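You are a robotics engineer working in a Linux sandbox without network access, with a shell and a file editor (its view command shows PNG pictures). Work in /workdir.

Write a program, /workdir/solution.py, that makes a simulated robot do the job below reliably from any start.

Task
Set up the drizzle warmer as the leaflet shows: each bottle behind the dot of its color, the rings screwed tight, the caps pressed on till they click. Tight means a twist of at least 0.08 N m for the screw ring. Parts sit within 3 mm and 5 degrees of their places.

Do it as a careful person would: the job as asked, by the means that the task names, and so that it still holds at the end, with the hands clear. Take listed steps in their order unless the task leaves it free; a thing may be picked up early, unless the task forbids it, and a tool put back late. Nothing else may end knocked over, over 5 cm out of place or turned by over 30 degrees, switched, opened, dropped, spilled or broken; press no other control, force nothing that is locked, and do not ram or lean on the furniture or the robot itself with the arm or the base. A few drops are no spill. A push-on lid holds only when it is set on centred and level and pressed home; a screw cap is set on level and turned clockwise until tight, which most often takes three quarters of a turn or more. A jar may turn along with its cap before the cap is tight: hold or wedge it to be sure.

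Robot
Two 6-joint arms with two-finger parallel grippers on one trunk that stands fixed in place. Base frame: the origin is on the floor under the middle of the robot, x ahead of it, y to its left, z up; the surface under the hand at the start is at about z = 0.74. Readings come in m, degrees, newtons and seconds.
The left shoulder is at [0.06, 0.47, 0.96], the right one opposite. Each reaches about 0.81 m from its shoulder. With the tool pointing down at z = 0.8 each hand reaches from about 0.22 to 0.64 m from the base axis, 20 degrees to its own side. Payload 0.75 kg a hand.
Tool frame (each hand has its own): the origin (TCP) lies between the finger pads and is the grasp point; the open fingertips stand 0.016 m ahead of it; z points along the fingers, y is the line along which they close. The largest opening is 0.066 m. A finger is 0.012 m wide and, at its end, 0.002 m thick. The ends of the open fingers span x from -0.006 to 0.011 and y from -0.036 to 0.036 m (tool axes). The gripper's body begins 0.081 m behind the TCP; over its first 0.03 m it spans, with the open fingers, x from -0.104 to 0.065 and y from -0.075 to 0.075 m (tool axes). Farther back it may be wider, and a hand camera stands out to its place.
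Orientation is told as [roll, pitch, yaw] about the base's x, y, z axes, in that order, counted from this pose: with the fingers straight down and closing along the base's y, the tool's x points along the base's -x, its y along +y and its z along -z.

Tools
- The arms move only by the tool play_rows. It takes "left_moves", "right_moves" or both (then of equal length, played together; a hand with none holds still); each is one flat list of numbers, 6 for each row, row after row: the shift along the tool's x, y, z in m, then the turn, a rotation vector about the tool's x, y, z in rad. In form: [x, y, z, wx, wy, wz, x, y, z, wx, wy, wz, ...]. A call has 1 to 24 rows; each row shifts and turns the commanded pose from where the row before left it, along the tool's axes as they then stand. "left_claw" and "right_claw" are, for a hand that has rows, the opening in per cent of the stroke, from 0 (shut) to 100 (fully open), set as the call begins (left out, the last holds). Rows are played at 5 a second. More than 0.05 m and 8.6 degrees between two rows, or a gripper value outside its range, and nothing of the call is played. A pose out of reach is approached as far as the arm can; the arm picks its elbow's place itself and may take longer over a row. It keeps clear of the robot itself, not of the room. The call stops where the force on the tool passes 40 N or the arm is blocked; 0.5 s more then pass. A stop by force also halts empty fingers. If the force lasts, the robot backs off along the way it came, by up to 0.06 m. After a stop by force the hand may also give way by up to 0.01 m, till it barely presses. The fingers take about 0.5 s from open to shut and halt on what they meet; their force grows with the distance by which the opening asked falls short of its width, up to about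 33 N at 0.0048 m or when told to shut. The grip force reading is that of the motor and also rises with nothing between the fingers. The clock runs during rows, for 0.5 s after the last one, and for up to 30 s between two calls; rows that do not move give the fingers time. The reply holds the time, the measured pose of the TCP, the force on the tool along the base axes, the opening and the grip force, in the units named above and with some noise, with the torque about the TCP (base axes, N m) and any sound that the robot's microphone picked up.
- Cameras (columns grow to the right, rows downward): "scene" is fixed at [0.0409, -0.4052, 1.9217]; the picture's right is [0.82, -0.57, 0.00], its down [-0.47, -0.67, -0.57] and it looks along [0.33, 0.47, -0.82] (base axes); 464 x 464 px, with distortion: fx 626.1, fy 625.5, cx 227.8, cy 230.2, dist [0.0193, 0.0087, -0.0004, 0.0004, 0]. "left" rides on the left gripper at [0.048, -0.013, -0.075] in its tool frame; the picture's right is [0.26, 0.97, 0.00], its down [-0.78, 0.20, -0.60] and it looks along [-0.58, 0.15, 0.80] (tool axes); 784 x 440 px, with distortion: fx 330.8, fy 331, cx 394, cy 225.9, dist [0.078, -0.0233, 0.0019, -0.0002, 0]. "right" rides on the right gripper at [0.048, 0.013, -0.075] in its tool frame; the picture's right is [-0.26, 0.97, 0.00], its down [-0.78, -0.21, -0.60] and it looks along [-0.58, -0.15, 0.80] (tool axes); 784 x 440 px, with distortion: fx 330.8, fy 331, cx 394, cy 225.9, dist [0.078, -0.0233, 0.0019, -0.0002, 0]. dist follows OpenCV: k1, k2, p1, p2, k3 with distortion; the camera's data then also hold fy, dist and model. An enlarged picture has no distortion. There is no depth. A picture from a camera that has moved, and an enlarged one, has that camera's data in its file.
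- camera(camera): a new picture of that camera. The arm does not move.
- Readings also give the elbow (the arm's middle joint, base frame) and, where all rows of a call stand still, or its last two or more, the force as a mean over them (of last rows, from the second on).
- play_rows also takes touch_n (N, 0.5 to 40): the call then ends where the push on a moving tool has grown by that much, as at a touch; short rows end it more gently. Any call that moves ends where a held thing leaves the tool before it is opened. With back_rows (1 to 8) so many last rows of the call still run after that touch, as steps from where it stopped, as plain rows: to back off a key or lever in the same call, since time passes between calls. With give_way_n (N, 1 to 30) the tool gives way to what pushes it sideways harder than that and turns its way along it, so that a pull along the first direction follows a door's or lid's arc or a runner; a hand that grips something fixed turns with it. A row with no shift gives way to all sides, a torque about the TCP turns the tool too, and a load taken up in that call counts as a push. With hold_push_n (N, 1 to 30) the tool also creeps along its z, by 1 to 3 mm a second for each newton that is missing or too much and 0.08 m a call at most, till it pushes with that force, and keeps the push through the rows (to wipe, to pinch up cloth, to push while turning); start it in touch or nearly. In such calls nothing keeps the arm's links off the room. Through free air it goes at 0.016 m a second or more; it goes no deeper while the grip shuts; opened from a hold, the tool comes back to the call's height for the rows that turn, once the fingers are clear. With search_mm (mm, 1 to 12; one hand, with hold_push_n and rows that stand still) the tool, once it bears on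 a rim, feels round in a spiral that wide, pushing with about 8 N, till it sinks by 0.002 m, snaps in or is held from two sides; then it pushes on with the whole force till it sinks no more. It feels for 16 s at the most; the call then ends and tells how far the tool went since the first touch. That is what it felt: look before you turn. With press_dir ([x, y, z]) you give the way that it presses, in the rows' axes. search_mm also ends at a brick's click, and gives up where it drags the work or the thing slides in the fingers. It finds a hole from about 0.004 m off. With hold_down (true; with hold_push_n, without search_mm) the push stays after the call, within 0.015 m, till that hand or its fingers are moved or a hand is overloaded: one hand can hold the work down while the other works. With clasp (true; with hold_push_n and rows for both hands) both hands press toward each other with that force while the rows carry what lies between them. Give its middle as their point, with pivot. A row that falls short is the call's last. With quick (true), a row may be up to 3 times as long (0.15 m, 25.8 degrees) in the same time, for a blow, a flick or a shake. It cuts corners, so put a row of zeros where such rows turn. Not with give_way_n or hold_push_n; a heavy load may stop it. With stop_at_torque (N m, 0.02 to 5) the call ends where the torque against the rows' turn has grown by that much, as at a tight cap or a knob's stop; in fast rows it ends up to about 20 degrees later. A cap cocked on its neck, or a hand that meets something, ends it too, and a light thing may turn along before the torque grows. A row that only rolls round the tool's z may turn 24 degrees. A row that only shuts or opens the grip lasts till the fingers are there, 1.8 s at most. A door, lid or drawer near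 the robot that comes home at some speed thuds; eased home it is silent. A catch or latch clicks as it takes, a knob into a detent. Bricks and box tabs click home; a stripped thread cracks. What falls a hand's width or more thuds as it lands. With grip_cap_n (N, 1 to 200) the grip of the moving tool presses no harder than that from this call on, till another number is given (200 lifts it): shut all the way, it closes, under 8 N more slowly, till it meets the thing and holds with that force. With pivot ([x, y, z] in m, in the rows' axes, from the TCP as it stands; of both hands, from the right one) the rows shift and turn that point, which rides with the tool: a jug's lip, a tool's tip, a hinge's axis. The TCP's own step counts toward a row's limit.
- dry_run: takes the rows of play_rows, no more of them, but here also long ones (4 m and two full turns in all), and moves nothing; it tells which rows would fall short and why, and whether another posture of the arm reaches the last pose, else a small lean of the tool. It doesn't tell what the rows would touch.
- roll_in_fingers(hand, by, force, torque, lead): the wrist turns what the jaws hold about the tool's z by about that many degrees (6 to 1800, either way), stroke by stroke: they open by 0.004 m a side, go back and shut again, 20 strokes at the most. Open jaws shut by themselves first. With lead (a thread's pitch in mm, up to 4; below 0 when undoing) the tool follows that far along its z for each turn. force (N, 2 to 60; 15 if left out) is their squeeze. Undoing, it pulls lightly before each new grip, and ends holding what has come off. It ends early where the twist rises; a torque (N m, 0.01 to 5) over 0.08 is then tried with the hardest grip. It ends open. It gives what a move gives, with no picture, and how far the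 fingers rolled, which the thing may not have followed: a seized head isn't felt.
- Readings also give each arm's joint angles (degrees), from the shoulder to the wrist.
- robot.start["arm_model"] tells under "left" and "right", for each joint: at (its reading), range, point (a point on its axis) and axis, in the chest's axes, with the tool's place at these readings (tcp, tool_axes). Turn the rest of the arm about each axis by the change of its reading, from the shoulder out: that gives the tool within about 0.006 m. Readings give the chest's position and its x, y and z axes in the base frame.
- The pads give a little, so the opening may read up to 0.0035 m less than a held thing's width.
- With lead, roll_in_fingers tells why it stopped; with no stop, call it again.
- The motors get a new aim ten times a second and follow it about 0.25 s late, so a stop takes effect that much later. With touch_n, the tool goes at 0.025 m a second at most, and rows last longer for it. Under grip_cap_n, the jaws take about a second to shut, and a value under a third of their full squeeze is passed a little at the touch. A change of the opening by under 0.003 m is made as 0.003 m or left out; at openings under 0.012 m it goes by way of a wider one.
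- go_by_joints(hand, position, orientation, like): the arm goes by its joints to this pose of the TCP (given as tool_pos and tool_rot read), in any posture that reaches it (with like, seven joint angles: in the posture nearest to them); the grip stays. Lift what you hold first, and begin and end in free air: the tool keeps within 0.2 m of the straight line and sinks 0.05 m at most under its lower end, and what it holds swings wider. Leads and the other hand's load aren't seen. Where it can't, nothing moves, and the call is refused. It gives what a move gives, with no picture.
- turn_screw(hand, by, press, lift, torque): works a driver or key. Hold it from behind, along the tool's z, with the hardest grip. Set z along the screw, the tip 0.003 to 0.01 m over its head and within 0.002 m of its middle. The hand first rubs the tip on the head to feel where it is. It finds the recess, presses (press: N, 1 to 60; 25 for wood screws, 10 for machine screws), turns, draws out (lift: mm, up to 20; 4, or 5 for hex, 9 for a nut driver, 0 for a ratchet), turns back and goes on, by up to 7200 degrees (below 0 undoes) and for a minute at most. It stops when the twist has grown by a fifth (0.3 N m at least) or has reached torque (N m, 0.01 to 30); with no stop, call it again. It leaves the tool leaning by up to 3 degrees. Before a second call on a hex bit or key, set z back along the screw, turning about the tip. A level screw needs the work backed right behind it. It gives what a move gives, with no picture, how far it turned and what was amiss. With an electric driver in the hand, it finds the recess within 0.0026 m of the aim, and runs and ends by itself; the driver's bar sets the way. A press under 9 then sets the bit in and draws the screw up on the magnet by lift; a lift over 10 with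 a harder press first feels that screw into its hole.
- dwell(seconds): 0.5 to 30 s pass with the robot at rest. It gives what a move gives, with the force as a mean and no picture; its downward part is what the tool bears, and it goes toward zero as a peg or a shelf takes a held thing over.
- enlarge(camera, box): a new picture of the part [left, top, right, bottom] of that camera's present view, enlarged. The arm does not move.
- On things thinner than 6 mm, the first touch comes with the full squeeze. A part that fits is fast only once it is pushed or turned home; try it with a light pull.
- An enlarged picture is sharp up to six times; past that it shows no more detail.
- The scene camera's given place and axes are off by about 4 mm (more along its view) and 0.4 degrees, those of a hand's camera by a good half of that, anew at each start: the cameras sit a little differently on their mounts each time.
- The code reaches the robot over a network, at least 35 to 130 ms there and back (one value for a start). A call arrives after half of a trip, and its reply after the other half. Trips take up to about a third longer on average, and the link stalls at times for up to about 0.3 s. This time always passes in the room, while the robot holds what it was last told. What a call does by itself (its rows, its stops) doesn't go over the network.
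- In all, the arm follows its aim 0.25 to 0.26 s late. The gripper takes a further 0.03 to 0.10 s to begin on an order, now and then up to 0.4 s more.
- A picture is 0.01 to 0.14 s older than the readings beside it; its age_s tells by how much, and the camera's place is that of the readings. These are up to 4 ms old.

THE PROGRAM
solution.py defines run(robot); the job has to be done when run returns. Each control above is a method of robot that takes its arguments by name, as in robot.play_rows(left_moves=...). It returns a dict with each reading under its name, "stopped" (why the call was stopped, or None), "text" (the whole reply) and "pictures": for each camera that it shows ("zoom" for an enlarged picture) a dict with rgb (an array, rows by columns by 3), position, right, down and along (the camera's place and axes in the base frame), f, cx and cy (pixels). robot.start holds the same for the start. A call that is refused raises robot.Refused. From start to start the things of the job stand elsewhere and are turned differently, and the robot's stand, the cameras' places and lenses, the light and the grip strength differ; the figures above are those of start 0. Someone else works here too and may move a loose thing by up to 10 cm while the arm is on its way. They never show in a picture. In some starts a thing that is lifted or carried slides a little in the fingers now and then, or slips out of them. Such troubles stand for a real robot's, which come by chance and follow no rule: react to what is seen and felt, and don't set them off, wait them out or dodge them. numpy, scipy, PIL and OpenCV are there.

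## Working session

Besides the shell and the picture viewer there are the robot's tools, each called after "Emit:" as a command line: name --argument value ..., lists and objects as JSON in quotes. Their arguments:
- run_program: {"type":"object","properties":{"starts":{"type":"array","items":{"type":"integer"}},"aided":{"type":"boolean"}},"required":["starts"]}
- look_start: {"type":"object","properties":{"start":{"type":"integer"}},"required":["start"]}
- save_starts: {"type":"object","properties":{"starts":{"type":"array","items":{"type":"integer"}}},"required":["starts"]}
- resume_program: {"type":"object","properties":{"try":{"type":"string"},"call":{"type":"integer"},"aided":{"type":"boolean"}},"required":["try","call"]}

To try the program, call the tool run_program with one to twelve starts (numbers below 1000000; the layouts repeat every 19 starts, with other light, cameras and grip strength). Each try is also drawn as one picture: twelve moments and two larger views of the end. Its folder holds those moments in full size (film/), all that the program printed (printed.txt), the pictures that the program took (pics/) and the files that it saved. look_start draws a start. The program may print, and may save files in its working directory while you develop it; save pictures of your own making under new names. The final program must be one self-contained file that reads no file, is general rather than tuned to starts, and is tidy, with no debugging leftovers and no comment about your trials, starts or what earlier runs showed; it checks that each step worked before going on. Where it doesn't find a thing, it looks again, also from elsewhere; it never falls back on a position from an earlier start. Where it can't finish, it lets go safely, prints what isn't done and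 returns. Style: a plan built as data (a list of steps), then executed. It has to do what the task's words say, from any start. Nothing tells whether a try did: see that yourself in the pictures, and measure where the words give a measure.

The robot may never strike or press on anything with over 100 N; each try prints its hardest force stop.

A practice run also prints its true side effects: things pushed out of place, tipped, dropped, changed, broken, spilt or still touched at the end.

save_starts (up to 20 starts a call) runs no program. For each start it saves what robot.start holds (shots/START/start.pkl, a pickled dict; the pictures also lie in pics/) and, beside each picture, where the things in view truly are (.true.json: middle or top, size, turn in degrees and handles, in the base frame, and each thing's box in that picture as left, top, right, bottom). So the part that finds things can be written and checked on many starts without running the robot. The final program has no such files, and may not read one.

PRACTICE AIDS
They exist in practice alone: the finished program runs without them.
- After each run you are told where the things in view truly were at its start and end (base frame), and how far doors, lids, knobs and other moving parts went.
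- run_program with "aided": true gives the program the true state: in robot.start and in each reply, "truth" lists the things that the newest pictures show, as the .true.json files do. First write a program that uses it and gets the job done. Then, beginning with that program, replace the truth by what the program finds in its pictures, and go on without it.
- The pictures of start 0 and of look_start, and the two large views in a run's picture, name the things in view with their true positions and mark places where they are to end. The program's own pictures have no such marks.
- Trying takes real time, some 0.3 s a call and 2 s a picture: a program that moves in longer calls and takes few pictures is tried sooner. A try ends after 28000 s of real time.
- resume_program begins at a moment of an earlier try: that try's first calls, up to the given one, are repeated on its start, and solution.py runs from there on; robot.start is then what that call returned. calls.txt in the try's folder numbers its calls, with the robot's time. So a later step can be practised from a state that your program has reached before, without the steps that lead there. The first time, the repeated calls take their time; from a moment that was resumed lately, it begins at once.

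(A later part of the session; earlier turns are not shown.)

```bash
cd /workdir && ls && wc -l src/* && cat src/60_world.py
```

```text
__pycache__
build.sh
exp
pics
runs
shots
solution.py
src
start0
tmp
    28 src/00_head.py
    84 src/10_geom.py
    75 src/20_kin.py
   106 src/25_view.py
   258 src/26_shape.py
   162 src/27_parts.py
   303 src/30_arm.py
   162 src/40_calib.py
   109 src/45_map.py
   242 src/46_find.py
    92 src/50_terrain.py
    90 src/55_route.py
   343 src/60_world.py
   161 src/65_handling.py
   512 src/70_job.py
    56 src/90_run.py
  2783 total
# ---------------------------------------------------------------------------------------------
# The work place: what is where, and moving about in it
# ---------------------------------------------------------------------------------------------

# Tool poses (x, y, z; yaw, tilt, lean in degrees) that show the whole table and exercise all joints.
SURVEY = {
    "left": [(0.26, 0.12, 1.08, -90, -20, 20), (0.30, 0.26, 1.00, -30, -20, 0), (0.26, 0.26, 1.04, 0, -10, -10),
             (0.30, 0.44, 1.00, -10, -10, -20), (0.44, 0.34, 1.04, 10, -20, 0), (0.48, 0.08, 1.08, 70, -10, -20),
             (0.48, 0.32, 1.04, 90, -20, -20), (0.50, 0.46, 1.04, 100, -10, 10), (0.32, 0.54, 1.00, 10, -10, 10),
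             (0.56, 0.57, 1.08, -90, -20, 0), (0.60, 0.38, 1.05, -120, -20, 0), (0.56, 0.20, 1.08, -150, -20, 20),
             (0.48, 0.18, 1.08, -150, -20, 0), (0.26, 0.57, 1.00, -90, -10, 0)],
    "right": [(0.54, -0.30, 1.06, 110, 10, 0), (0.48, -0.24, 1.04, 140, -10, 10), (0.48, -0.12, 1.04, 160, -20, 0),
              (0.38, -0.22, 1.08, 100, -10, -10), (0.26, -0.20, 1.00, 80, 0, 0), (0.36, -0.08, 1.00, 40, 0, -15),
              (0.26, 0.02, 1.00, 0, -10, 10), (0.44, -0.06, 1.08, -50, -20, 20)]}
PARKING = np.array([0.22, 0, 0.1])
CLUTTER_HEIGHT = 48
WALL_GAP = 0.03
LEDGES = (WARMER_TOP, COVER_SEAT + COVER.height)


def colour_at(views, point, radius):
    """Median log colour of a level disc, relative to the table's tint."""
    disc = point + lattice(*[(-0.6, -0.2, 0.2, 0.6)] * 2, [0]) * radius / MM
    colours = [np.median(view.colours_at(disc), axis=0) - view.arm.table_tint for view in best_views(views, point, 4)]
    return np.median(colours, axis=0) if colours else np.zeros(3)


class World:
    def __init__(self, robot):
        self.arms = [Arm(robot, side) for side in SURVEY]
        self.things, self.wall = [], np.inf
        self.clutter, self.table = np.zeros(AREA.shape, np.uint16), np.ones(AREA.shape, bool)

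    def all(self, name):
        return [thing for thing in self.things if thing.kind.name == name]

    def under(self, thing):
        """The parts of the bottle on which a thing sits, if it does."""
        return [other for other in self.things if other.placed and not other.kind.shape.long
                and norm((other.middle - thing.middle)[:2]) < 15 * MM]

    def terrain(self, without=(), arm=None, more=()):
        """What is in the way; for an arm, that includes the other one unless it is parked."""
        heights = self.clutter.copy()
        for other in self.arms:
            if arm not in (None, other) and not other.parked:
                points, pads = arm_points(other, other.here[None], other.opening)
                for point, pad, row, column in zip(points[0], pads + 0.025, *AREA.cells(points[0])):
                    cv2.circle(heights, (int(column), int(row)), int(pad / AREA.cell), 1000, -1)
        held = [other.load.thing for other in self.arms if other.load]
        return Terrain(heights, [thing for thing in (*self.things, *more) if thing not in (*without, *held)], self.wall)

    # -- moving about

    def way(self, arm, goal):
        """Tool poses that lead up, across and down to a goal, no higher than need be."""
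        terrain, start = self.terrain(arm=arm), arm.here
        for detour, height in itertools.product((0, 0.12, 0.2), np.arange(min(start[2, 3], goal[2, 3]), 1.15, 0.02)):
            up, over = (shifted(pose, Z * max(height - pose[2, 3], 0)) for pose in (start, goal))
            aside = [shifted(pose, -Y * max(pose[1, 3] + detour - self.wall, 0)) for pose in (up, over)]
            stops = [arm.within_reach(pose) for pose in (up, *aside, over)]
            postures = np.array([arm.readings_for(pose) for pose in stops])
            sweep = np.vstack([np.linspace(a, b, int(abs(b - a).max() / (4 * DEG)) + (4 if norm(b - a) else 1))
                               for a, b in zip(postures, postures[1:])])
            if terrain.passable(arm, np.array([arm.tool_pose(q, arm.errors) for q in sweep])):
                return stops
        raise Setback(f"the {arm.side} arm finds no free way")

    def travel(self, arm, goal):
        for other in self.arms:
            if other is not arm and not other.load:
                self.park(other)
        self.carry_on(arm, goal)

    def stand_offs(self, arm, pose, offset, sight, hiders):
        """Tool poses that hold the part beside a pose, clear of everything; the best views of `sight` come first."""
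        tool, terrain, load, options = shifted(arm.load.tool_for(pose), offset), self.terrain(), arm.load, []
        for step in lattice((-20, 20, 55), (-70, -35, 0, 35, 70), [0]) @ turn(Z * yaw_of(tool)).T:
            goals = (arm.within_reach(shifted(tool, step + Z * more)) for more in np.arange(0, 0.2, 0.015))
            goal = next((goal for goal in goals if terrain.passable(arm, goal[None])), None)
            if goal is not None:
                seen = Outline(*sight.solid, arm.view_from(goal), [*hiders, (load.thing.kind.shape, goal @ load.hold)])
                worth = (1 / (np.linalg.norm((seen.points - pose[:3, 3])[:, :2], axis=1) + 5 * MM)).sum()
                options.append((8 * norm((goal - tool)[:3, 3]) - np.log(worth + 1), goal))
        return [goal for _, goal in sorted(options, key=lambda option: option[0])]

    def carry_on(self, arm, goal):
        goal = arm.within_reach(goal)
        up, *across = self.way(arm, goal)
        arm.parked = False
        if up[2, 3] > arm.here[2, 3] + 4 * MM:
            arm.move(up)
        for last, stop in zip([up] + across, across):
            if norm(difference(stop, last)) > 1e-6 and not arm.go(arm.readings_for(stop)):
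                raise Setback(f"the {arm.side} arm was stopped on its way: {arm.reply['stopped']}")
        if goal[2, 3] < across[-1][2, 3] - 4 * MM:
            arm.move(goal)

    def park(self, arm):
        if not arm.parked:
            if arm.here[2, 3] < 1.0:
                arm.move(arm.within_reach(shifted(arm.here, Z * (1.0 - arm.here[2, 3]))))
            parking = hand_pose(arm.shoulder + PARKING, 0)
            if arm.here[1, 3] > self.wall - 0.15:
                arm.go(arm.readings_for(arm.within_reach(shifted(arm.here, Y * (self.wall - 0.15 - arm.here[1, 3])))))
            arm.go(arm.readings_for(parking))
            arm.parked = True

    # -- taking stock

    def photograph(self):
        views = []
        for arm in self.arms[::-1]:
            self.park(arm)
        for arm in self.arms:
            arm.grip(STROKE)
            arm.parked = False
            for x, y, z, yaw, tilt, lean in SURVEY[arm.side]:
                arm.jump(arm.joints(frame((x, y, z), turn(Z * yaw * DEG) @ turn(X * lean * DEG) @ turn(-Y * tilt * DEG) @ DOWN)))
                views.append(arm.look())
            self.park(arm)
        return views

    def take_stock(self, views):
        """Calibrates the arms on the views and finds the kit in them."""
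        for arm in self.arms:
            arm.finger_sights = []
            arm.sight_fingers([view for view in views if view.arm is arm][:8])
        for gate, slack in ((8 * DEG, 20), (0.5 * DEG, 2)):
            points, sightings = feature_tracks(views, gate)
            adjust_bundle(self.arms, views, points, sightings, slack=slack)
        for arm in self.arms:
            arm.table_tint = table_tint([view for view in views if view.arm is arm])
        self.things = []
        self.find_kinds(Search(views, AREA), ("warmer", "cover", "liner", "stand", "bottle", "ring"))
        marked = [thing for thing in self.things if len(thing.kind.marks) and thing.support > thing.kind.sure]
        marks, mark_sightings = landmark_tracks(marked, views)
        everything, heights = np.vstack([points, marks]), [TABLE + m[2] for thing in marked for m in thing.kind.marks]
        misses = adjust_bundle(self.arms, views, everything,
                               np.vstack([sightings, mark_sightings + [0, len(points), 0, 0, 0]]), heights, slack=3)
        for thing in self.things:
            thing.pose[2, 3] = TABLE
            thing.pose = Fit(thing.kind.shape, thing.pose, best_views(views, thing.middle, 6), on_table(thing, 3)).pose
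        firm = np.bincount(sightings[:, 1].astype(int), misses[:len(sightings)] > 1.5) == 0
        self.map_clutter(views, everything[:len(points)][firm])
        self.find_kinds(self.search(views, AREA), ("cap", "thermometer", "nozzle"))

    def find_kinds(self, search, names):
        for kind in (KINDS[name] for name in names):
            self.things += search.find(kind, self.things, kind.count, kind.rests[:2 if kind.name == "cap" else 1])

    def search(self, views, grid):
        """A search that leaves out the bulky things which are no part of the kit."""
        search = Search(views, grid)
        search.rule_out(grid.grown(self.clutter[AREA.cells(grid.floor)] > 0, 2 * MM))
        return search

    def map_clutter(self, views, points):
        """Finds the table's edges and whatever else stands on it; tall things are taken as slopes."""
        bare, seen = bare_map(views, AREA, self.things)
        clear = AREA.grown(AREA.grown((bare > 0.8) & (seen > 0.1), -15 * MM), 15 * MM)
        rows, columns = (np.nonzero(clear.mean(axis) > 0.12)[0] for axis in (1, 0))
        self.table = np.zeros(AREA.shape, bool)
        self.table[:rows.max(), columns.min():] = True
        self.wall = AREA.floor[rows.max(), 0, 1] + WALL_GAP
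        foreign = (bare < 0.3) & (seen > 0.1) & AREA.grown(self.table, -8 * MM)
        blobs, count = ndimage.label(AREA.grown(AREA.grown(foreign, -12 * MM), 14 * MM))
        self.clutter = (ndimage.binary_fill_holes(blobs) * CLUTTER_HEIGHT).astype(np.uint16)
        high = points[points[:, 2] > TABLE + 0.025]
        for label in range(1, count + 1):
            own = high[blobs[AREA.cells(high)] == label]
            if len(own) > 15 and np.percentile(own[:, 2], 80) > TABLE + CLUTTER_HEIGHT * MM:
                weights = np.ones(len(own))
                for _ in range(8):
                    plane = np.linalg.lstsq(np.c_[own[:, :2], np.ones(len(own))] * weights[:, None], own[:, 2] * weights)[0]
                    weights = 1 / np.hypot(own[:, :2] @ plane[:2] + plane[2] - own[:, 2], 5 * MM)
                cells = AREA.grown(blobs == label, 6 * MM)
                self.clutter[cells] = np.clip((AREA.floor[cells][:, :2] @ plane[:2] + plane[2] - TABLE) / MM + 12, 12, 290)

    def match_colours(self, views):
        """Gives every bottle the slot behind the dot that is most like the dot on its top."""
        bottles, warmer = self.all("bottle"), self.all("warmer")[0]
        dots = np.array([colour_at(views, apply(warmer.pose, np.array([x, DOT_Y, 50]) * MM), DOT_RADIUS * MM) for x in SLOT_X])
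        tops = np.array([colour_at(views, apply(bottle.pose, Z * BOTTLE.height), 4 * MM) for bottle in bottles])
        gaps = np.linalg.norm((tops - tops.mean(0))[:, None] - (dots - dots.mean(0)), axis=2)
        for bottle, slot in zip(bottles, min(itertools.permutations(range(4)), key=lambda p: gaps[range(4), p].sum())):
            bottle.slot = slot

    # -- looking closer

    def examine(self, point, radius, count=3, arms=None):
        """Views of the surroundings of a point, from directions as different as can be reached."""
        best = None
        for arm in arms or [arm for arm in self.arms if not arm.load]:
            terrain = self.terrain(arm=arm if arms else None)
            turns = np.array([hand_pose(np.zeros(3), yaw * DEG, tilt * DEG)
                              for yaw in range(0, 360, 15) for tilt in (-18, -3, 12, 27)] * 3)
            spans = np.repeat([0.14 + radius, 0.2 + radius, 0.28 + radius], len(turns) // 3)
            cameras = turns @ arm.mount
            rays = cameras[:, :3, 2]
            poses = turns.copy()
            poses[:, :3, 3] = point - rays * spans[:, None] - cameras[:, :3, 3]
            costs = strain(arm, poses) + 12 * spans + 4 * np.maximum(0.7 + rays[:, 2], 0)
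            fine = np.isfinite(costs)
            if fine.any():
                sight = point - rays[fine, None] * np.linspace(0.045, 0.2, 20)[:, None]
                costs[fine] += np.where(terrain.room(arm, poses[fine], STROKE) > 13 * MM, 0, np.inf)
                costs[fine] += 4 * (terrain.gaps(sight).min(1) < 5 * MM)
            chosen, total = [], 0.0
            for _ in range(count):
                apart = np.arccos(np.clip((rays @ rays[chosen].T).max(1, initial=0), -1, 1))
                worth = 6 * np.minimum(apart, 1) - costs
                chosen.append(worth.argmax())
                total += worth.max()
            if np.isfinite(total) and (best is None or total > best[0]):
                best = (total, arm, sorted(poses[chosen], key=lambda pose: arm.joints(pose)[5]))
        if best is None:
            raise Setback("no camera can be brought near enough")
        _, arm, poses = best
        views = []
        for pose in poses:
            self.travel(arm, pose)
            if arm.opening < STROKE - 3 * MM:
                arm.grip(STROKE)
            views.append(arm.look(point, radius))
        return views

    def sightings(self, thing, views, grid, count):
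        """Where a thing may be, the likeliest first: on the table or, after a fall, on or against the warmer."""
        kind, others, middle = thing.kind, self.others(thing), grid.floor.mean((0, 1))
        found = self.search(views, grid).find(kind, others, count)
        if kind.holds and not (found and found[0].support > kind.sure):
            poses = slanted_poses(kind.shape, views, middle) if kind.shape.long else []
            strays = []
            for stray in (Thing(kind, pose) for pose in [*poses, thing.seat] if pose is not None):
                fit = Fit(kind.shape, stray.pose, views, anyhow(stray, 1.5), solids_round(stray, others))
                strays.append(Thing(kind, fit.pose, fit.support - 0.05))
            if not kind.shape.long:
                search = Search(views, grid)
                search.rule_out(~grid.under(self.all("warmer")[0], kind.shape.radius))
                strays += search.find(kind, [other for other in others if not other.kind.shape.long], 1,
                                      [shifted(rest, Z * ledge) for rest in kind.rests for ledge in LEDGES])
            found += sorted(strays, key=lambda stray: -stray.support)[:1]
        return sorted((guess for guess in found if guess.support > SEEN * kind.sure), key=lambda guess: -guess.support)

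    def inspect(self, thing, point):
        """Looks for a thing close round a point; notes its pose and returns True if it is there."""
        shape = thing.kind.shape
        radius = max(shape.radius, shape.height / 2) + 18 * MM
        for _ in range(3):
            grid = Grid(point - radius, point + radius, AREA.cell if radius > 0.05 else 0.7 * MM)
            found = self.sightings(thing, self.examine(point, radius, 4), grid, 1)
            if not found or found[0].support < SEEN * thing.kind.sure + 0.05:
                break
            point, last = found[0].middle, point
            if norm(point - last) < 0.5 * radius:
                self.relocate(thing, found[0].pose)
                thing.support = 1.0
                return True
        return False

    def others(self, thing):
        return [other for other in self.things if other is not thing and not other.lost
                and not (other.placed and thing.kind.name == "warmer")]

    def relocate(self, thing, pose):
        """Notes a thing's new pose; what is set up in the warmer goes along with it."""
        if thing.kind.name == "warmer":
            for other in self.things:
                if other.placed:
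                    other.pose = pose @ inverse(thing.pose) @ other.pose
        thing.pose, thing.lost = pose, False

    def find_again(self, thing):
        """Looks for a thing where it was, then round about, then all over the table."""
        last, shape = thing.middle, thing.kind.shape
        thing.lost = True
        ground = Terrain(self.clutter, self.others(thing), self.wall).layers[(*AREA.cells(last), 0)] * MM
        last[2] = min(last[2], TABLE + ground + shape.height / 2)
        if self.inspect(thing, last):
            return
        reach = 0.12 + max(shape.radius, shape.height / 2)
        for wide in (False, True):
            if wide:
                guesses = self.search(self.photograph(), AREA).find(thing.kind, self.others(thing), 3)
            else:
                views = self.examine(np.r_[last[:2], TABLE], 0.13, 5)
                guesses = self.sightings(thing, views, Grid(last - reach, last + reach, AREA.cell), 3)
            if any(guess.support > SEEN * thing.kind.sure and self.inspect(thing, guess.middle) for guess in guesses):
                return
        raise Setback(f"a {thing.kind.name} is nowhere to be seen")

    def find_lost(self):
        for thing in self.things:
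            if thing.lost:
                self.find_again(thing)

    def free_spots(self, thing, terrain, count):
        """Places to which a thing at the origin may be shifted with room round it; those within easy reach first."""
        outline = Grid((-0.15, -0.15), (0.15, 0.15), AREA.cell).under(thing, 18 * MM).astype(np.float32)
        free = (self.table & (terrain.layers[..., 0] == 0)).astype(np.float32)
        room = cv2.filter2D(free, -1, outline, borderType=cv2.BORDER_CONSTANT) > outline.sum() - 0.5
        spots = AREA.floor[room][::7]
        middle = np.c_[np.full(len(spots), 0.34), np.clip(spots[:, 1], -0.02, 0.06)]
        chosen = []
        spots = spots[np.argsort(np.linalg.norm((spots[:, :2] - middle) * [1, 0.6], axis=1))]
        while len(spots) and len(chosen) < count:
            chosen.append(spots[0])
            spots = spots[np.linalg.norm(spots - spots[0], axis=1) > 0.06]
        return chosen

    def stations(self, thing):
        """Choices for every place and way in which a thing may be set down in between."""
        kind, terrain = thing.kind, self.terrain([thing])
        standing = [rest for rest in kind.rests if rest[2, 2] > 0.9]
        lying = [rest for rest in kind.rests if abs(rest[2, 2]) < 0.9 and thing.pose[2, 2] < 0.9]
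        yaws = np.arange(0, 2 * np.pi, 15 * DEG)
        rests = [flat(0, 0, 0, yaw) @ rest for some, turns in ((standing, yaws[:12 if kind.shape.long else 1]), (lying, yaws[::2]))
                 for rest in some for yaw in turns]
        return [Choices(self.arms, kind, shifted(rest, spot), terrain, 0.04) for rest in rests
                for spot in self.free_spots(Thing(kind, rest), terrain, 5 if kind.shape.long else 16)]

    def best_move(self, things, seat, rise, bearers=()):
        """The cheapest first move that brings one of some like things toward a seat."""
        kind = things[0].kind
        finish = Choices(self.arms, kind, seat, self.terrain([*things, *bearers]), rise)
        starts = [Choices(self.arms, kind, thing.pose, self.terrain([thing, *self.under(thing)]), 0.05) for thing in things]
        moves = [route(self.arms, thing, start, finish) for thing, start in zip(things, starts)]
        least = 3 * finish.cost.min() + HOP_COST
        if min(move.cost for move in moves) > least:
            easiest = int(np.argmin([start.cost.min() + 3 * lean_of(thing.pose) for thing, start in zip(things, starts)]))
            moves.append(route(self.arms, things[easiest], starts[easiest], finish, self.stations(things[easiest])))
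        return min(moves, key=lambda move: move.cost)

    def clearing_move(self, thing, later):
        """The move that brings a thing to the front, if the things `later` would get in the way of it."""
        now = Choices(self.arms, thing.kind, thing.pose, self.terrain([thing]), 0.05)
        then = Choices(self.arms, thing.kind, thing.pose, self.terrain([thing, *self.all("bottle")], more=later), 0.05)
        if then.cost.min() > now.cost.min() + HOP_COST / 2:
            stations = self.stations(thing)
            return route(self.arms, thing, now, min(stations, key=lambda s: s.cost[0].min()), stations, False)
```

```bash
cd /workdir && cat src/45_map.py src/46_find.py && cat exp/t_small.py exp/t_sv.py
```

```text
# ---------------------------------------------------------------------------------------------
# Maps of the table, pieced together from many views
# ---------------------------------------------------------------------------------------------

TINT_AXES = unit(np.array([[-1, 2, -1], [1, 0, -1.0]]))


class Grid:
    """Square cells over a patch of the table; rows run along y, columns along x."""

    def __init__(self, low, high, cell):
        self.low, self.cell = np.array(low[:2], float), cell
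        self.size = np.ceil((np.array(high[:2]) - self.low) / (8 * cell)).astype(int) * 8
        self.shape = tuple(self.size[::-1])
        self.floor = self.points(TABLE)

    def points(self, height, stride=1):
        x, y = (low + (np.arange(0, n, stride) + (stride - 1) / 2) * self.cell for low, n in zip(self.low, self.size))
        return np.stack(np.broadcast_arrays(x, y[:, None], height), -1)

    def cells(self, points):
        """Row and column of points, clipped to the grid."""
        index = np.clip(np.rint((points[..., :2] - self.low) / self.cell).astype(int), 0, self.size - 1)
        return index[..., 1], index[..., 0]

    def under(self, thing, margin):
        """Mask of the cells that a thing covers."""
        reach = thing.kind.shape.radius + thing.kind.shape.height / 2 + margin
        (top, bottom), (left, right) = self.cells(thing.middle + np.array([[-reach], [reach]]))
        mask, window = np.zeros(self.shape, bool), np.s_[top:bottom + 1, left:right + 1]
        mask[window] = thing.covers(self.floor[window], margin)
        return mask

    def grown(self, mask, margin):
        """A mask grown by a margin, or shrunk by a negative one."""
        if margin < 0:
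            return ~self.grown(~mask, -margin)
        return cv2.distanceTransform((~mask).astype(np.uint8), cv2.DIST_L2, 5) * self.cell <= margin

    def warp(self, view, image, height):
        """An image of the view laid on a level plane, and how well the view sees each cell."""
        coarse = self.points(height, 4)
        away = view.eye - coarse
        span = np.linalg.norm(away, axis=-1)
        weight = np.clip(3 * away[..., 2] / span - 1.5, 0, 1) * np.minimum(view.focal[0] / span / 1000, 2) ** 2
        spots, weight = (cv2.resize(a.astype(np.float32), tuple(self.size))
                         for a in (view.project(coarse), weight * view.shows(coarse, 6)))
        clear = cv2.remap((~view.fingers).astype(np.uint8), spots, None, cv2.INTER_NEAREST)
        return cv2.remap(image, spots, None, cv2.INTER_LINEAR), weight * cv2.erode(clear, np.ones((5, 5)))


def edge_field(views, grid, height):
    """Edges that lie at this height in all views, as complex numbers: clearness and doubled direction."""
    field, total = np.zeros(grid.shape, np.complex64), np.full(grid.shape, 0.3, np.float32)
    add = np.ones((1, 3), np.float32)
    for view in views:
        image, weight = grid.warp(view, view.colours, height)
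        dx, dy = (cv2.Sobel(image, cv2.CV_32F, i, 1 - i, scale=0.125 * MM / grid.cell) for i in (1, 0))
        xx, xy, yy = (cv2.transform(product, add) for product in (dx * dx, dx * dy, dy * dy))
        power = xx + yy
        sharp = weight * power / (cv2.dilate(power, np.ones((5, 5))) + 1e-9) / (power + (1.5 * view.faint) ** 2)
        field += (xx - yy) * sharp + 2j * (xy * sharp)
        total += weight
    return field / total


def tints(view):
    """Every pixel's colour without its brightness."""
    colours = view.colours
    return colours - colours.mean(2, keepdims=True)


def table_tint(views):
    """The commonest tint on the table's plane in these views."""
    grid = Grid((0.3, -0.25), (0.6, 0.6), 4 * MM)
    seen = np.vstack([image[weight > 0.1] for image, weight in (grid.warp(v, tints(v), TABLE) for v in views)])[::7]
    trials = seen[::len(seen) // 60]
    tint = max(trials, key=lambda t: (np.linalg.norm(seen - t, axis=1) < 0.04).sum())
    return np.median(seen[np.linalg.norm(seen - tint, axis=1) < 0.06], axis=0)


def bare_pixels(view):
    """1 where a picture shows smooth, table-coloured surface."""
    if "bare" not in view.cache:
        blur = max(1.0, view.focal[0] / 400)
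        smooth = cv2.GaussianBlur(view.colours, (0, 0), blur)
        odd = np.linalg.norm((smooth - view.arm.table_tint) @ TINT_AXES.T / [0.055, 0.09], axis=2)
        rough = abs(smooth - cv2.GaussianBlur(smooth, (0, 0), 2 * blur)).max(2)
        bare = (odd < 1) & (cv2.blur(rough, (5, 5)) < 0.025)
        view.cache["bare"] = bare.astype(np.float32)
    return view.cache["bare"]


def bare_map(views, grid, things=()):
    """How bare each cell of the table looks where the things do not hide it, and how well it is seen."""
    total, weights = 0, np.float32(1e-6)
    for view in views:
        layers = np.dstack([bare_pixels(view), np.ones(view.rgb.shape[:2], np.float32)])
        for thing in things:
            points = apply(thing.pose, thing.kind.shape.surface[::3])
            if view.shows(points).any():
                corners = cv2.convexHull(np.clip(view.project(points), -2000, 3000).astype(np.int32))
                cv2.fillConvexPoly(layers, corners, (0, 0))
                cv2.polylines(layers, [corners], True, (0, 0), 4 + int(3 * MM * view.scale(thing.middle)))
        image, weight = grid.warp(view, layers, TABLE)
        total, weights = total + image[..., 0] * weight, weights + image[..., 1] * weight
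    return total / weights, weights




# ---------------------------------------------------------------------------------------------
# Finding things
# ---------------------------------------------------------------------------------------------

SEEN = 0.62


class Thing:
    """A part of the kit.

    `support` tells how well its outline was seen, `slot` which dot it belongs to, `seat` where it is being put.
    """

    def __init__(self, kind, pose, support=1.0):
        self.kind, self.pose, self.support = kind, pose, support
        self.slot, self.seat, self.placed, self.lost = None, None, False, False

    @property
    def points(self):
        return apply(self.pose, self.kind.shape.surface)

    @property
    def middle(self):
        return apply(self.pose, Z * self.kind.shape.height / 2)

    @property
    def solid(self):
        return self.kind.shape, self.pose

    @property
    def at_rest(self):
        """Whether it lies flat on the table."""
        return any(abs(self.pose[2, 2] - rest[2, 2]) < 0.03 and abs(self.pose[2, 3] - TABLE - rest[2, 3]) < 3 * MM
                   for rest in self.kind.rests)

    def shown_by(self, fit):
        """Whether a fit shows the thing; a weak one counts only right where the thing is expected."""
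        return fit.support > self.kind.sure * (SEEN if norm((fit.pose - self.pose)[:3, 3]) < 3.5 * MM else 0.85)

    def covers(self, points, margin=0.0):
        """Whether points lie over the thing's bounding box, grown by a margin."""
        shape, offset = self.kind.shape, (np.asarray(points) - self.middle) * [1, 1, 0]
        if lean_of(self.pose) % np.pi < 20 * DEG and not self.kind.period:
            return np.linalg.norm(offset, axis=-1) < shape.radius + margin
        return np.all(abs(offset @ self.pose[:3, :3]) < np.r_[shape.half, shape.height / 2] + margin, axis=-1)


def best_views(views, point, count, steep=0.0):
    """The views that show a point largest and most steeply."""
    def worth(view):
        shown = view.shows(point, 10) and not view.behind_fingers(point[None])[0]
        rise = unit(view.eye - point)[2]
        return shown * (rise > steep) * min(view.scale(point), 3000) * rise ** 2
    return [view for view in sorted(views, key=worth, reverse=True)[:count] if worth(view) > 0]


def on_table(thing, shift):
    """Freedoms of a thing that rests on the table, `shift` mm from where it is thought to be."""
    shape, standing = thing.kind.shape, abs(thing.pose[2, 2]) > 0.9
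    spin = 0 if standing and not thing.kind.period else 0.08 * shift / max(shape.radius, shape.height / 2)
    return freedoms((shift, shift, 0.3), (0, 0, spin), lever=-thing.pose[:3, 2] * shape.height / 2)


def anyhow(thing, shift):
    """Freedoms of a thing that may lie in any way, `shift` mm from where it is thought to be."""
    shape, axes = thing.kind.shape, thing.pose[:3, :3]
    levers = np.hypot([shape.half[1], shape.half[0], shape.half[0]], shape.height / 4)
    spins = shift * MM / DEG / levers * [1, 1, bool(thing.kind.period)]
    return freedoms([shift] * 3, spins, axes, -axes[:, 2] * shape.height * (1 if shape.long else 0.5))


def righted(thing, views):
    """A thing's pose; for a cap whose dark mouth shows at the wrong end, that pose turned end for end."""
    if thing.kind.name != "cap":
        return thing.pose
    votes, circle = 0.0, np.c_[np.cos(AROUND), np.sin(AROUND), np.zeros(len(AROUND))][::6]
    for view, (level, way) in itertools.product(views, ((0, -1), (CAP.height, 1))):
        end = apply(thing.pose, Z * level)
        facing = way * unit(view.eye - end) @ thing.pose[:3, 2]
        if facing > 0.35 and view.shows(end, 10) and not view.behind_fingers(end[None])[0]:
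            inner, outer = (np.median(view.colours_at(apply(thing.pose, Z * level + circle * radius)).mean(1))
                            for radius in (2 * MM, 5.4 * MM))
            votes += way * facing * min(view.scale(end) / 2000, 1) * (np.clip(outer - inner, 0, 0.6) - 0.3)
    return thing.pose @ frame(Z * CAP.height, turn(Y * np.pi)) if votes > 0.04 else thing.pose


def solids_round(thing, things):
    """The other things that may hide some of this one."""
    return [other.solid for other in things
            if other is not thing and other.covers(thing.middle, thing.kind.shape.radius + 0.04)]


class Search:
    """Looks for things on a patch of the table by matching their outlines as seen from above."""

    def __init__(self, views, grid):
        self.views, self.grid, self.fields = views, grid, {}
        self.close = grid.cell < MM
        self.bare, self.seen = bare_map(views, grid)
        self.open = grid.grown((self.bare < 0.9) & (self.seen > 0.2), 8 * MM)
        self.ruled_out = np.zeros(grid.shape, bool)

    def rule_out(self, cells):
        self.ruled_out |= cells
        self.open &= ~cells

    def field(self, level, blur):
        if level not in self.fields:
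            self.fields[level] = edge_field(self.views, self.grid, TABLE + level * 3 * MM)
        field = self.fields[level] * ~self.ruled_out
        return blur * (cv2.GaussianBlur(field.real, (0, 0), 0.7 * blur) + 1j * cv2.GaussianBlur(field.imag, (0, 0), 0.7 * blur))

    def guesses(self, kind, rest):
        """Yields the poses at which the outline of a kind, resting this way, matches; the best come first."""
        shape, grid = kind.shape, self.grid
        eye = apply(inverse(rest), [1e-4, 1e-4, 5])
        edges = shape.edges(eye, 1.5 * MM)
        points, tangents = (np.vstack([edge[k] for edge in edges]) for k in (0, 1))
        shown = np.nonzero(~shape.hides(points, eye) & (abs(tangents @ rest[2, :3]) < 0.8))[0]
        shown = shown[np.linspace(0, len(shown) - 1, min(len(shown), 70)).astype(int)]
        points, angles = apply(rest, points[shown]), heading((tangents[shown] @ rest[:3, :3].T).T)
        levels, level = np.unique(np.rint(points[:, 2] / (3 * MM)).astype(int), return_inverse=True)
        stride = 3 if shape.long else 2 if shape.height > 0.05 else 1
        period = kind.period if abs(rest[2, 2]) > 0.9 else 2 * np.pi
        reach = np.linalg.norm(points[:, :2], axis=1).max()
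        pad = int(reach / grid.cell) + 2
        fields = np.array([np.pad(self.field(k, stride), pad) for k in levels], np.complex64)
        rows, columns = np.nonzero(self.open[::stride, ::stride])
        centres = (rows * stride + pad) * fields.shape[2] + columns * stride + pad
        yaws = np.linspace(0, period, int(period * reach / (1.5 * (stride + 0.5) * grid.cell)) + 1, endpoint=False)
        scores = np.zeros((len(yaws), len(centres)), np.float32)
        for score, yaw in zip(scores, yaws):
            steps = np.rint(points @ turn(Z * yaw).T / grid.cell).astype(int)
            for k, (dx, dy, _), angle in zip(level, steps, angles + yaw):
                score -= (fields[k].take(centres + dy * fields.shape[2] + dx) * np.complex64(np.exp(-2j * angle))).real
        best = scores.max(0, initial=0) / len(points)
        while best.max(initial=0) > 0.02:
            k = best.argmax()
            yield flat(*grid.floor[rows[k] * stride, columns[k] * stride], yaws[scores[:, k].argmax()]) @ rest
            best[np.hypot(rows - rows[k], columns - columns[k]) * stride * grid.cell < 0.7 * shape.half.min()] = 0

    def tint_share(self, kind, pose):
        """How much of a thing's surface has the colour of its kind."""
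        if kind.tint is None:
            return 1.0
        points = apply(pose, kind.shape.surface)
        points = points[points[:, 2] > points[:, 2].max() - 3 * MM]
        shares = []
        for view in best_views(self.views, points.mean(0), 4):
            tint = view.colours_at(points) - view.arm.table_tint
            tint -= tint.mean(1, keepdims=True)
            shares.append(np.mean((unit(tint) @ kind.tint > 0.93) & (np.linalg.norm(tint, axis=1) > 0.18)))
        return np.median(shares) if shares else 0.0

    def find(self, kind, known, count, rests=None):
        """Up to `count` things of a kind that are not among the known ones, the likeliest first."""
        for thing in known:
            self.rule_out(self.grid.under(thing, 4 * MM))
        fits, large = [], kind.shape.long
        guesses = [self.guesses(kind, rest) for rest in rests or kind.rests]
        for _ in range(1 if self.close else 5):
            for rest in guesses:
                for pose in itertools.islice(rest, count + (3 if kind.tint is not None or large else 8)):
                    thing = Thing(kind, pose)
                    if self.tint_share(kind, pose) > 0.25:
                        views = best_views(self.views, thing.middle, 5)
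                        fit = Fit(kind.shape, pose, views, on_table(thing, 1.5), solids_round(thing, known), large or self.close)
                        fits.append(Thing(kind, righted(Thing(kind, fit.pose), views), fit.support))
            found = []
            for thing in sorted(fits, key=lambda thing: -thing.support):
                if not any(other.covers(thing.middle, 3 * MM) for other in found):
                    found.append(thing)
            if sum(thing.support > kind.sure for thing in found) >= count:
                break
        return found[:count]


def straight_edges(view):
    """The rays to both ends of every long straight edge in a picture."""
    grey = cv2.cvtColor(view.rgb, cv2.COLOR_RGB2GRAY)
    ends = cv2.createLineSegmentDetector().detect(grey)[0].reshape(-1, 2, 2)
    u, v = np.clip(ends.mean(1), 0, view.size - 1).astype(int).T
    lengths = np.linalg.norm(ends[:, 0] - ends[:, 1], axis=1) * ~view.fingers[v, u]
    return view.rays(ends[np.argsort(-lengths)[:40]]).reshape(-1, 2, 3)


def poses_on_lines(views, near):
    """Poses with their x axis along an edge that two views may share, low over the table and near a point."""
    lines = []
    for (view, rays), (other, others) in itertools.combinations(zip(views, map(straight_edges, views)), 2):
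        planes = np.cross(others[:, 0], others[:, 1])
        spans = (planes @ (other.eye - view.eye))[:, None, None] / np.einsum("pk,nek->pne", planes, rays)
        lines.extend((view.eye + spans[..., None] * rays).reshape(-1, 2, 3))
    middles, runs = np.mean(lines, axis=1), np.diff(lines, axis=1)[:, 0]
    along = unit(runs)
    across = unit(np.cross(Z, along))
    poses = np.tile(np.eye(4), (len(lines), 1, 1))
    poses[:, :3] = np.stack([along, across, np.cross(along, across), middles], axis=2)
    return poses[(abs(middles[:, 2] - TABLE - 0.065) < 0.065) & (abs(along[:, 2]) < 0.45)
                 & (np.linalg.norm(middles - near, axis=1) < 0.2) & (np.linalg.norm(runs, axis=1) < 0.25)]


def best_matching(poses, samples, views, count):
    """The poses that lay most edge samples (as Shape.edges gives them) on edges; no two are alike."""
    points, tangents, outward, cue = samples
    scores = []
    for some in np.array_split(poses, len(poses) // 2000 + 1):
        at, ahead, out = (np.einsum("pij,nj->pni", some[:, :3, :3], points + 1e-4 * step) + some[:, None, :3, 3]
                          for step in (0, tangents, outward))
        total, seen = 0, len(points) / 2
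        for view in views:
            spots = view.project(at)
            normals = (view.project(ahead) - spots)[..., ::-1] * [-1, 1]
            normals *= np.sign(((view.project(out) - spots) * normals).sum(-1, keepdims=True))
            bins = np.rint(heading(np.moveaxis(normals, -1, 0)) * BINS / (2 * np.pi)).astype(int) % BINS
            u, v = np.moveaxis(np.clip(np.rint(spots), 0, view.size - 1).astype(int), -1, 0)
            shown = view.shows(at, 3) & ~view.fingers[v, u] & (((view.eye - at) * some[:, None, :3, 2]).sum(-1) > 0)
            total, seen = total + (edge_maps(view, cue, 1, 1)[bins, v, u] * shown).sum(1), seen + shown.sum(1)
        scores.extend(total / seen)
    places = np.sort(np.einsum("pij,nj->pni", poses[:, :3], np.c_[points, np.ones(len(points))]), axis=1)
    left, best = np.argsort(scores)[::-1], []
    while len(left) and len(best) < count:
        best.append(poses[left[0]])
        left = left[abs(places[left] - places[left[0]]).max((1, 2)) > 3 * MM]
    return np.array(best).reshape(-1, 4, 4)


def slanted_poses(shape, views, near):
    """Where a long part may lie at any slant: first one side of its rim is matched, then the other, then its ends."""
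    rim = shape.edges(Z, 10 * MM)[0]
    x, y = rim[0][:, :2].T
    side, middle = frame(-rim[0][y.argmax()] * [0, 1, 1]), (abs(x) < 0.06)
    poses = poses_on_lines(views, near) @ side
    poses = np.vstack([poses, poses @ inverse(side) @ flat(0, 0, 0, np.pi) @ side])
    rolls = [inverse(side) @ frame(axes=turn(X * roll * DEG)) @ side for roll in range(-100, 101, 4)]
    slides = [frame(X * step * MM) for step in range(-110, 111, 2)]
    for changes, wanted, count in (([np.eye(4)], middle & (y > 0), 40), (rolls, middle, 12), (slides, abs(y) < 1, 8)):
        poses = (poses[:, None] @ np.array(changes)).reshape(-1, 4, 4)
        poses = best_matching(poses, (*(part[wanted] for part in rim[:3]), rim[3]), views, count)
    return list(poses)
exec(open('/workdir/exp/t_sv.py').read())
import time
Fit=_Fit
for folder in sys.argv[1:]:
    start=int(folder.split('start')[1])
    calls=sorted(int(f.split('_')[-1][:-4]) for f in glob.glob('/workdir/runs/%s/state_*.pkl'%folder))
    old=[t for t in offline(folder,calls[-1 if start==36 else 4]).world.things if t.kind.name=='cap']
    job=offline(folder,0);w=job.world
    views=survey_views(folder,job);t0=time.process_time()
    D.lock=True
    w.take_stock(views)
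    T=np.array([t['centre'][:2] for t in true_things(start)]+[t.middle[:2] for t in old])
    print(folder,'%.0fs'%(time.process_time()-t0),' '.join('%s%d%s'%(t.kind.name[:3],t.support*100,'' if t.kind.name not in('cap','nozzle','thermometer','liner') or np.linalg.norm(T-t.middle[:2],axis=1).min()<.012 else '(FALSE %d %d)'%tuple(t.middle[:2]/MM)) for t in w.things),flush=True)
"""survey views of a run, rebuilt from its pictures"""
exec(open('/workdir/exp/t_state.py').read())
import glob,json
def pic_view(job,f):
    d=json.load(open(f[:-4]+'.json'));d['rgb']=cv2.imread(f)[...,::-1]
    cam=frame(d['position'],np.array([d[k] for k in('right','down','along')]).T)
    side=os.path.basename(f)[4:-4].split('_')[-1]
    best=None
    for arm in job.world.arms:
        if side not in('zoom',arm.side): continue
        tool=frame(cam[:3,3],turn(rotvec(cam[:3,:3])))@inverse(arm.mount)
        arm.q=arm.joints(tool);arm.opening=STROKE
        return View(d,arm)
def survey_views(folder,job,first=1,count=22):
    fs=[f for f in sorted(glob.glob('/workdir/runs/%s/pics/*.png'%folder),key=lambda f:int(os.path.basename(f).split('_')[0])) if int(os.path.basename(f).split('_')[0])>=first and 'zoom' not in f]
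    return [pic_view(job,f) for f in fs[:count]]
def first_state(folder):
    return sorted(int(f.split('_')[-1][:-4]) for f in glob.glob('/workdir/runs/%s/state_*.pkl'%folder))[1]
def true_things(start):
    T=[]
    for f in glob.glob('/workdir/shots/%d/pics/*.true.json'%(start%19)):
        d=json.load(open(f));T+=d if isinstance(d,list) else d.get('things',[])
    return T
```

```bash
cd /workdir && diff -r tmp/src_run055 src
```

```text
diff -r tmp/src_run055/30_arm.py src/30_arm.py
231c231
<         if not (self.jump(start + back + lead) and self.jump(start + lead)):
---
>         if not any(self.jump(start + back + lead) and self.jump(start + lead) for _ in range(2)):
280c280,284
<         """A picture, enlarged as far as it still shows these points with a margin round them."""
---
>         """A picture, enlarged as far as it still shows these points with a margin round them.
> 
>         The arm is first given time to stop swinging.
>         """
>         self.take_reply(self.robot.dwell(seconds=0.5))
diff -r tmp/src_run055/46_find.py src/46_find.py
115,116c115,116
<     def guesses(self, kind, rest, count):
<         """The poses at which the outline of a kind, resting this way, matches best."""
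---
>     def guesses(self, kind, rest):
>         """Yields the poses at which the outline of a kind, resting this way, matches; the best come first."""
138,139c138,139
<         best, found = scores.max(0, initial=0) / len(points), []
<         while len(found) < count and best.max(initial=0) > 0.02:
---
>         best = scores.max(0, initial=0) / len(points)
>         while best.max(initial=0) > 0.02:
141,142c141
<             place = grid.floor[rows[k] * stride, columns[k] * stride]
<             found.append(flat(*place, yaws[scores[:, k].argmax()]) @ rest)
---
>             yield flat(*grid.floor[rows[k] * stride, columns[k] * stride], yaws[scores[:, k].argmax()]) @ rest
144d142
<         return found
164,174c162,176
<         for rest in rests or kind.rests:
<             for pose in self.guesses(kind, rest, count + (3 if kind.tint is not None or large else 8)):
<                 thing = Thing(kind, pose)
<                 if self.tint_share(kind, pose) > 0.25:
<                     views = best_views(self.views, thing.middle, 5)
<                     fit = Fit(kind.shape, pose, views, on_table(thing, 1.5), solids_round(thing, known), large or self.close)
<                     fits.append(Thing(kind, righted(Thing(kind, fit.pose), views), fit.support))
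<         found = []
<         for thing in sorted(fits, key=lambda thing: -thing.support):
<             if not any(other.covers(thing.middle, 3 * MM) for other in found):
<                 found.append(thing)
---
>         guesses = [self.guesses(kind, rest) for rest in rests or kind.rests]
>         for _ in range(1 if self.close else 5):
>             for rest in guesses:
>                 for pose in itertools.islice(rest, count + (3 if kind.tint is not None or large else 8)):
>                     thing = Thing(kind, pose)
>                     if self.tint_share(kind, pose) > 0.25:
>                         views = best_views(self.views, thing.middle, 5)
>                         fit = Fit(kind.shape, pose, views, on_table(thing, 1.5), solids_round(thing, known), large or self.close)
>                         fits.append(Thing(kind, righted(Thing(kind, fit.pose), views), fit.support))
>             found = []
>             for thing in sorted(fits, key=lambda thing: -thing.support):
>                 if not any(other.covers(thing.middle, 3 * MM) for other in found):
>                     found.append(thing)
>             if sum(thing.support > kind.sure for thing in found) >= count:
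>                 break
diff -r tmp/src_run055/50_terrain.py src/50_terrain.py
55a56
>         strays = np.zeros_like(heights)
57,59c58,60
<             shape = thing.kind.shape
<             heights[thing.covers(AREA.floor, STRAY)] += int(max(shape.height, min(2 * shape.radius, 0.07)) / MM)
<         layers = []
---
>             shape, near = thing.kind.shape, thing.covers(AREA.floor, STRAY)
>             strays[near] = np.maximum(strays[near], int(max(shape.height, min(2 * shape.radius, 0.07)) / MM))
>         heights, layers = heights + strays, []
diff -r tmp/src_run055/60_world.py src/60_world.py
144d143
<         self.find_kinds(self.search_table(views), ("cap", "thermometer", "nozzle"))
146a146
>         self.find_kinds(self.search(views, AREA), ("cap", "thermometer", "nozzle"))
152,156c152,155
<     def search_table(self, views):
<         """A search of the whole table that leaves out bulky things which are no part of the kit."""
<         search = Search(views, AREA)
<         taken = np.any([AREA.under(thing, 12 * MM) for thing in self.things], axis=0)
<         search.rule_out(AREA.grown(AREA.grown((search.bare < 0.3) & ~taken, -28 * MM), 36 * MM))
---
>     def search(self, views, grid):
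>         """A search that leaves out the bulky things which are no part of the kit."""
>         search = Search(views, grid)
>         search.rule_out(grid.grown(self.clutter[AREA.cells(grid.floor)] > 0, 2 * MM))
232c231
<         found = Search(views, grid).find(kind, others, count)
---
>         found = self.search(views, grid).find(kind, others, count)
286c285
<                 guesses = self.search_table(self.photograph()).find(thing.kind, self.others(thing), 3)
---
>                 guesses = self.search(self.photograph(), AREA).find(thing.kind, self.others(thing), 3)
292a292,296
> 
>     def find_lost(self):
>         for thing in self.things:
>             if thing.lost:
>                 self.find_again(thing)
diff -r tmp/src_run055/65_handling.py src/65_handling.py
81c81
<     """Finds out how the part sits between the fingers; it may have slid."""
---
>     """Finds out how the part sits between the fingers; it may have slid, or rolled into line with them."""
83,86c83,86
<     pose, view = load.thing.pose, view or arm.look(load.thing.points, 6 * MM)
<     lever = pose[:3, 3] - apply(arm.here, FINGERTIP - 4 * MM * Z)
<     spin = min(0.1 / shape.radius, 3)
<     askew, fits = shape.long * abs(load.hold[1, 2]) / DEG, []
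---
>     view = view or arm.look(load.thing.points, 6 * MM)
>     axes, pivot = arm.here[:3, :3], apply(arm.here, FINGERTIP - 4 * MM * Z)
>     spin, askew, fits = min(0.1 / shape.radius, 3), shape.long * load.hold[1, 2], []
>     poses = [swung(load.thing.pose, pivot, -axes[:, 0] * roll) for roll in np.linspace(0, askew, 1 + int(abs(askew) / (2 * DEG)))]
88,89c88,90
<         spins = 0.3 * spin + 0.08 * slide * askew, slide * spin, 0.3 * spin
<         fits.append(Fit(shape, pose, [view], freedoms((slide, 0.3, slide), spins, arm.here[:3, :3], lever)))
---
>         spins = 0.3 * spin + (len(poses) > 1), slide * spin, 0.3 * spin
>         fits.append(max((Fit(shape, pose, [view], freedoms((slide, 0.3, slide), spins, axes, pose[:3, 3] - pivot))
>                          for pose in poses), key=lambda fit: fit.support))
127,129c128
<         for thing in things:
<             if thing.lost:
<                 world.find_again(thing)
---
>         world.find_lost()
diff -r tmp/src_run055/70_job.py src/70_job.py
257a258
>         world.find_lost()
260,261d260
<                 if thing.lost:
<                     world.find_again(thing)
302c301
<             if short_of(arm, seat) < 4 * MM:
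---
>             if short_of(arm, seat) < 4.5 * MM:
304c303
<             if seated(arm, seat):
---
>             if seated(arm, seat, 4 * MM):
503c502
<                 if short_of(arm, mouth) < -3.5 * MM:
---
>                 if short_of(arm, mouth) < -2.2 * MM:
```

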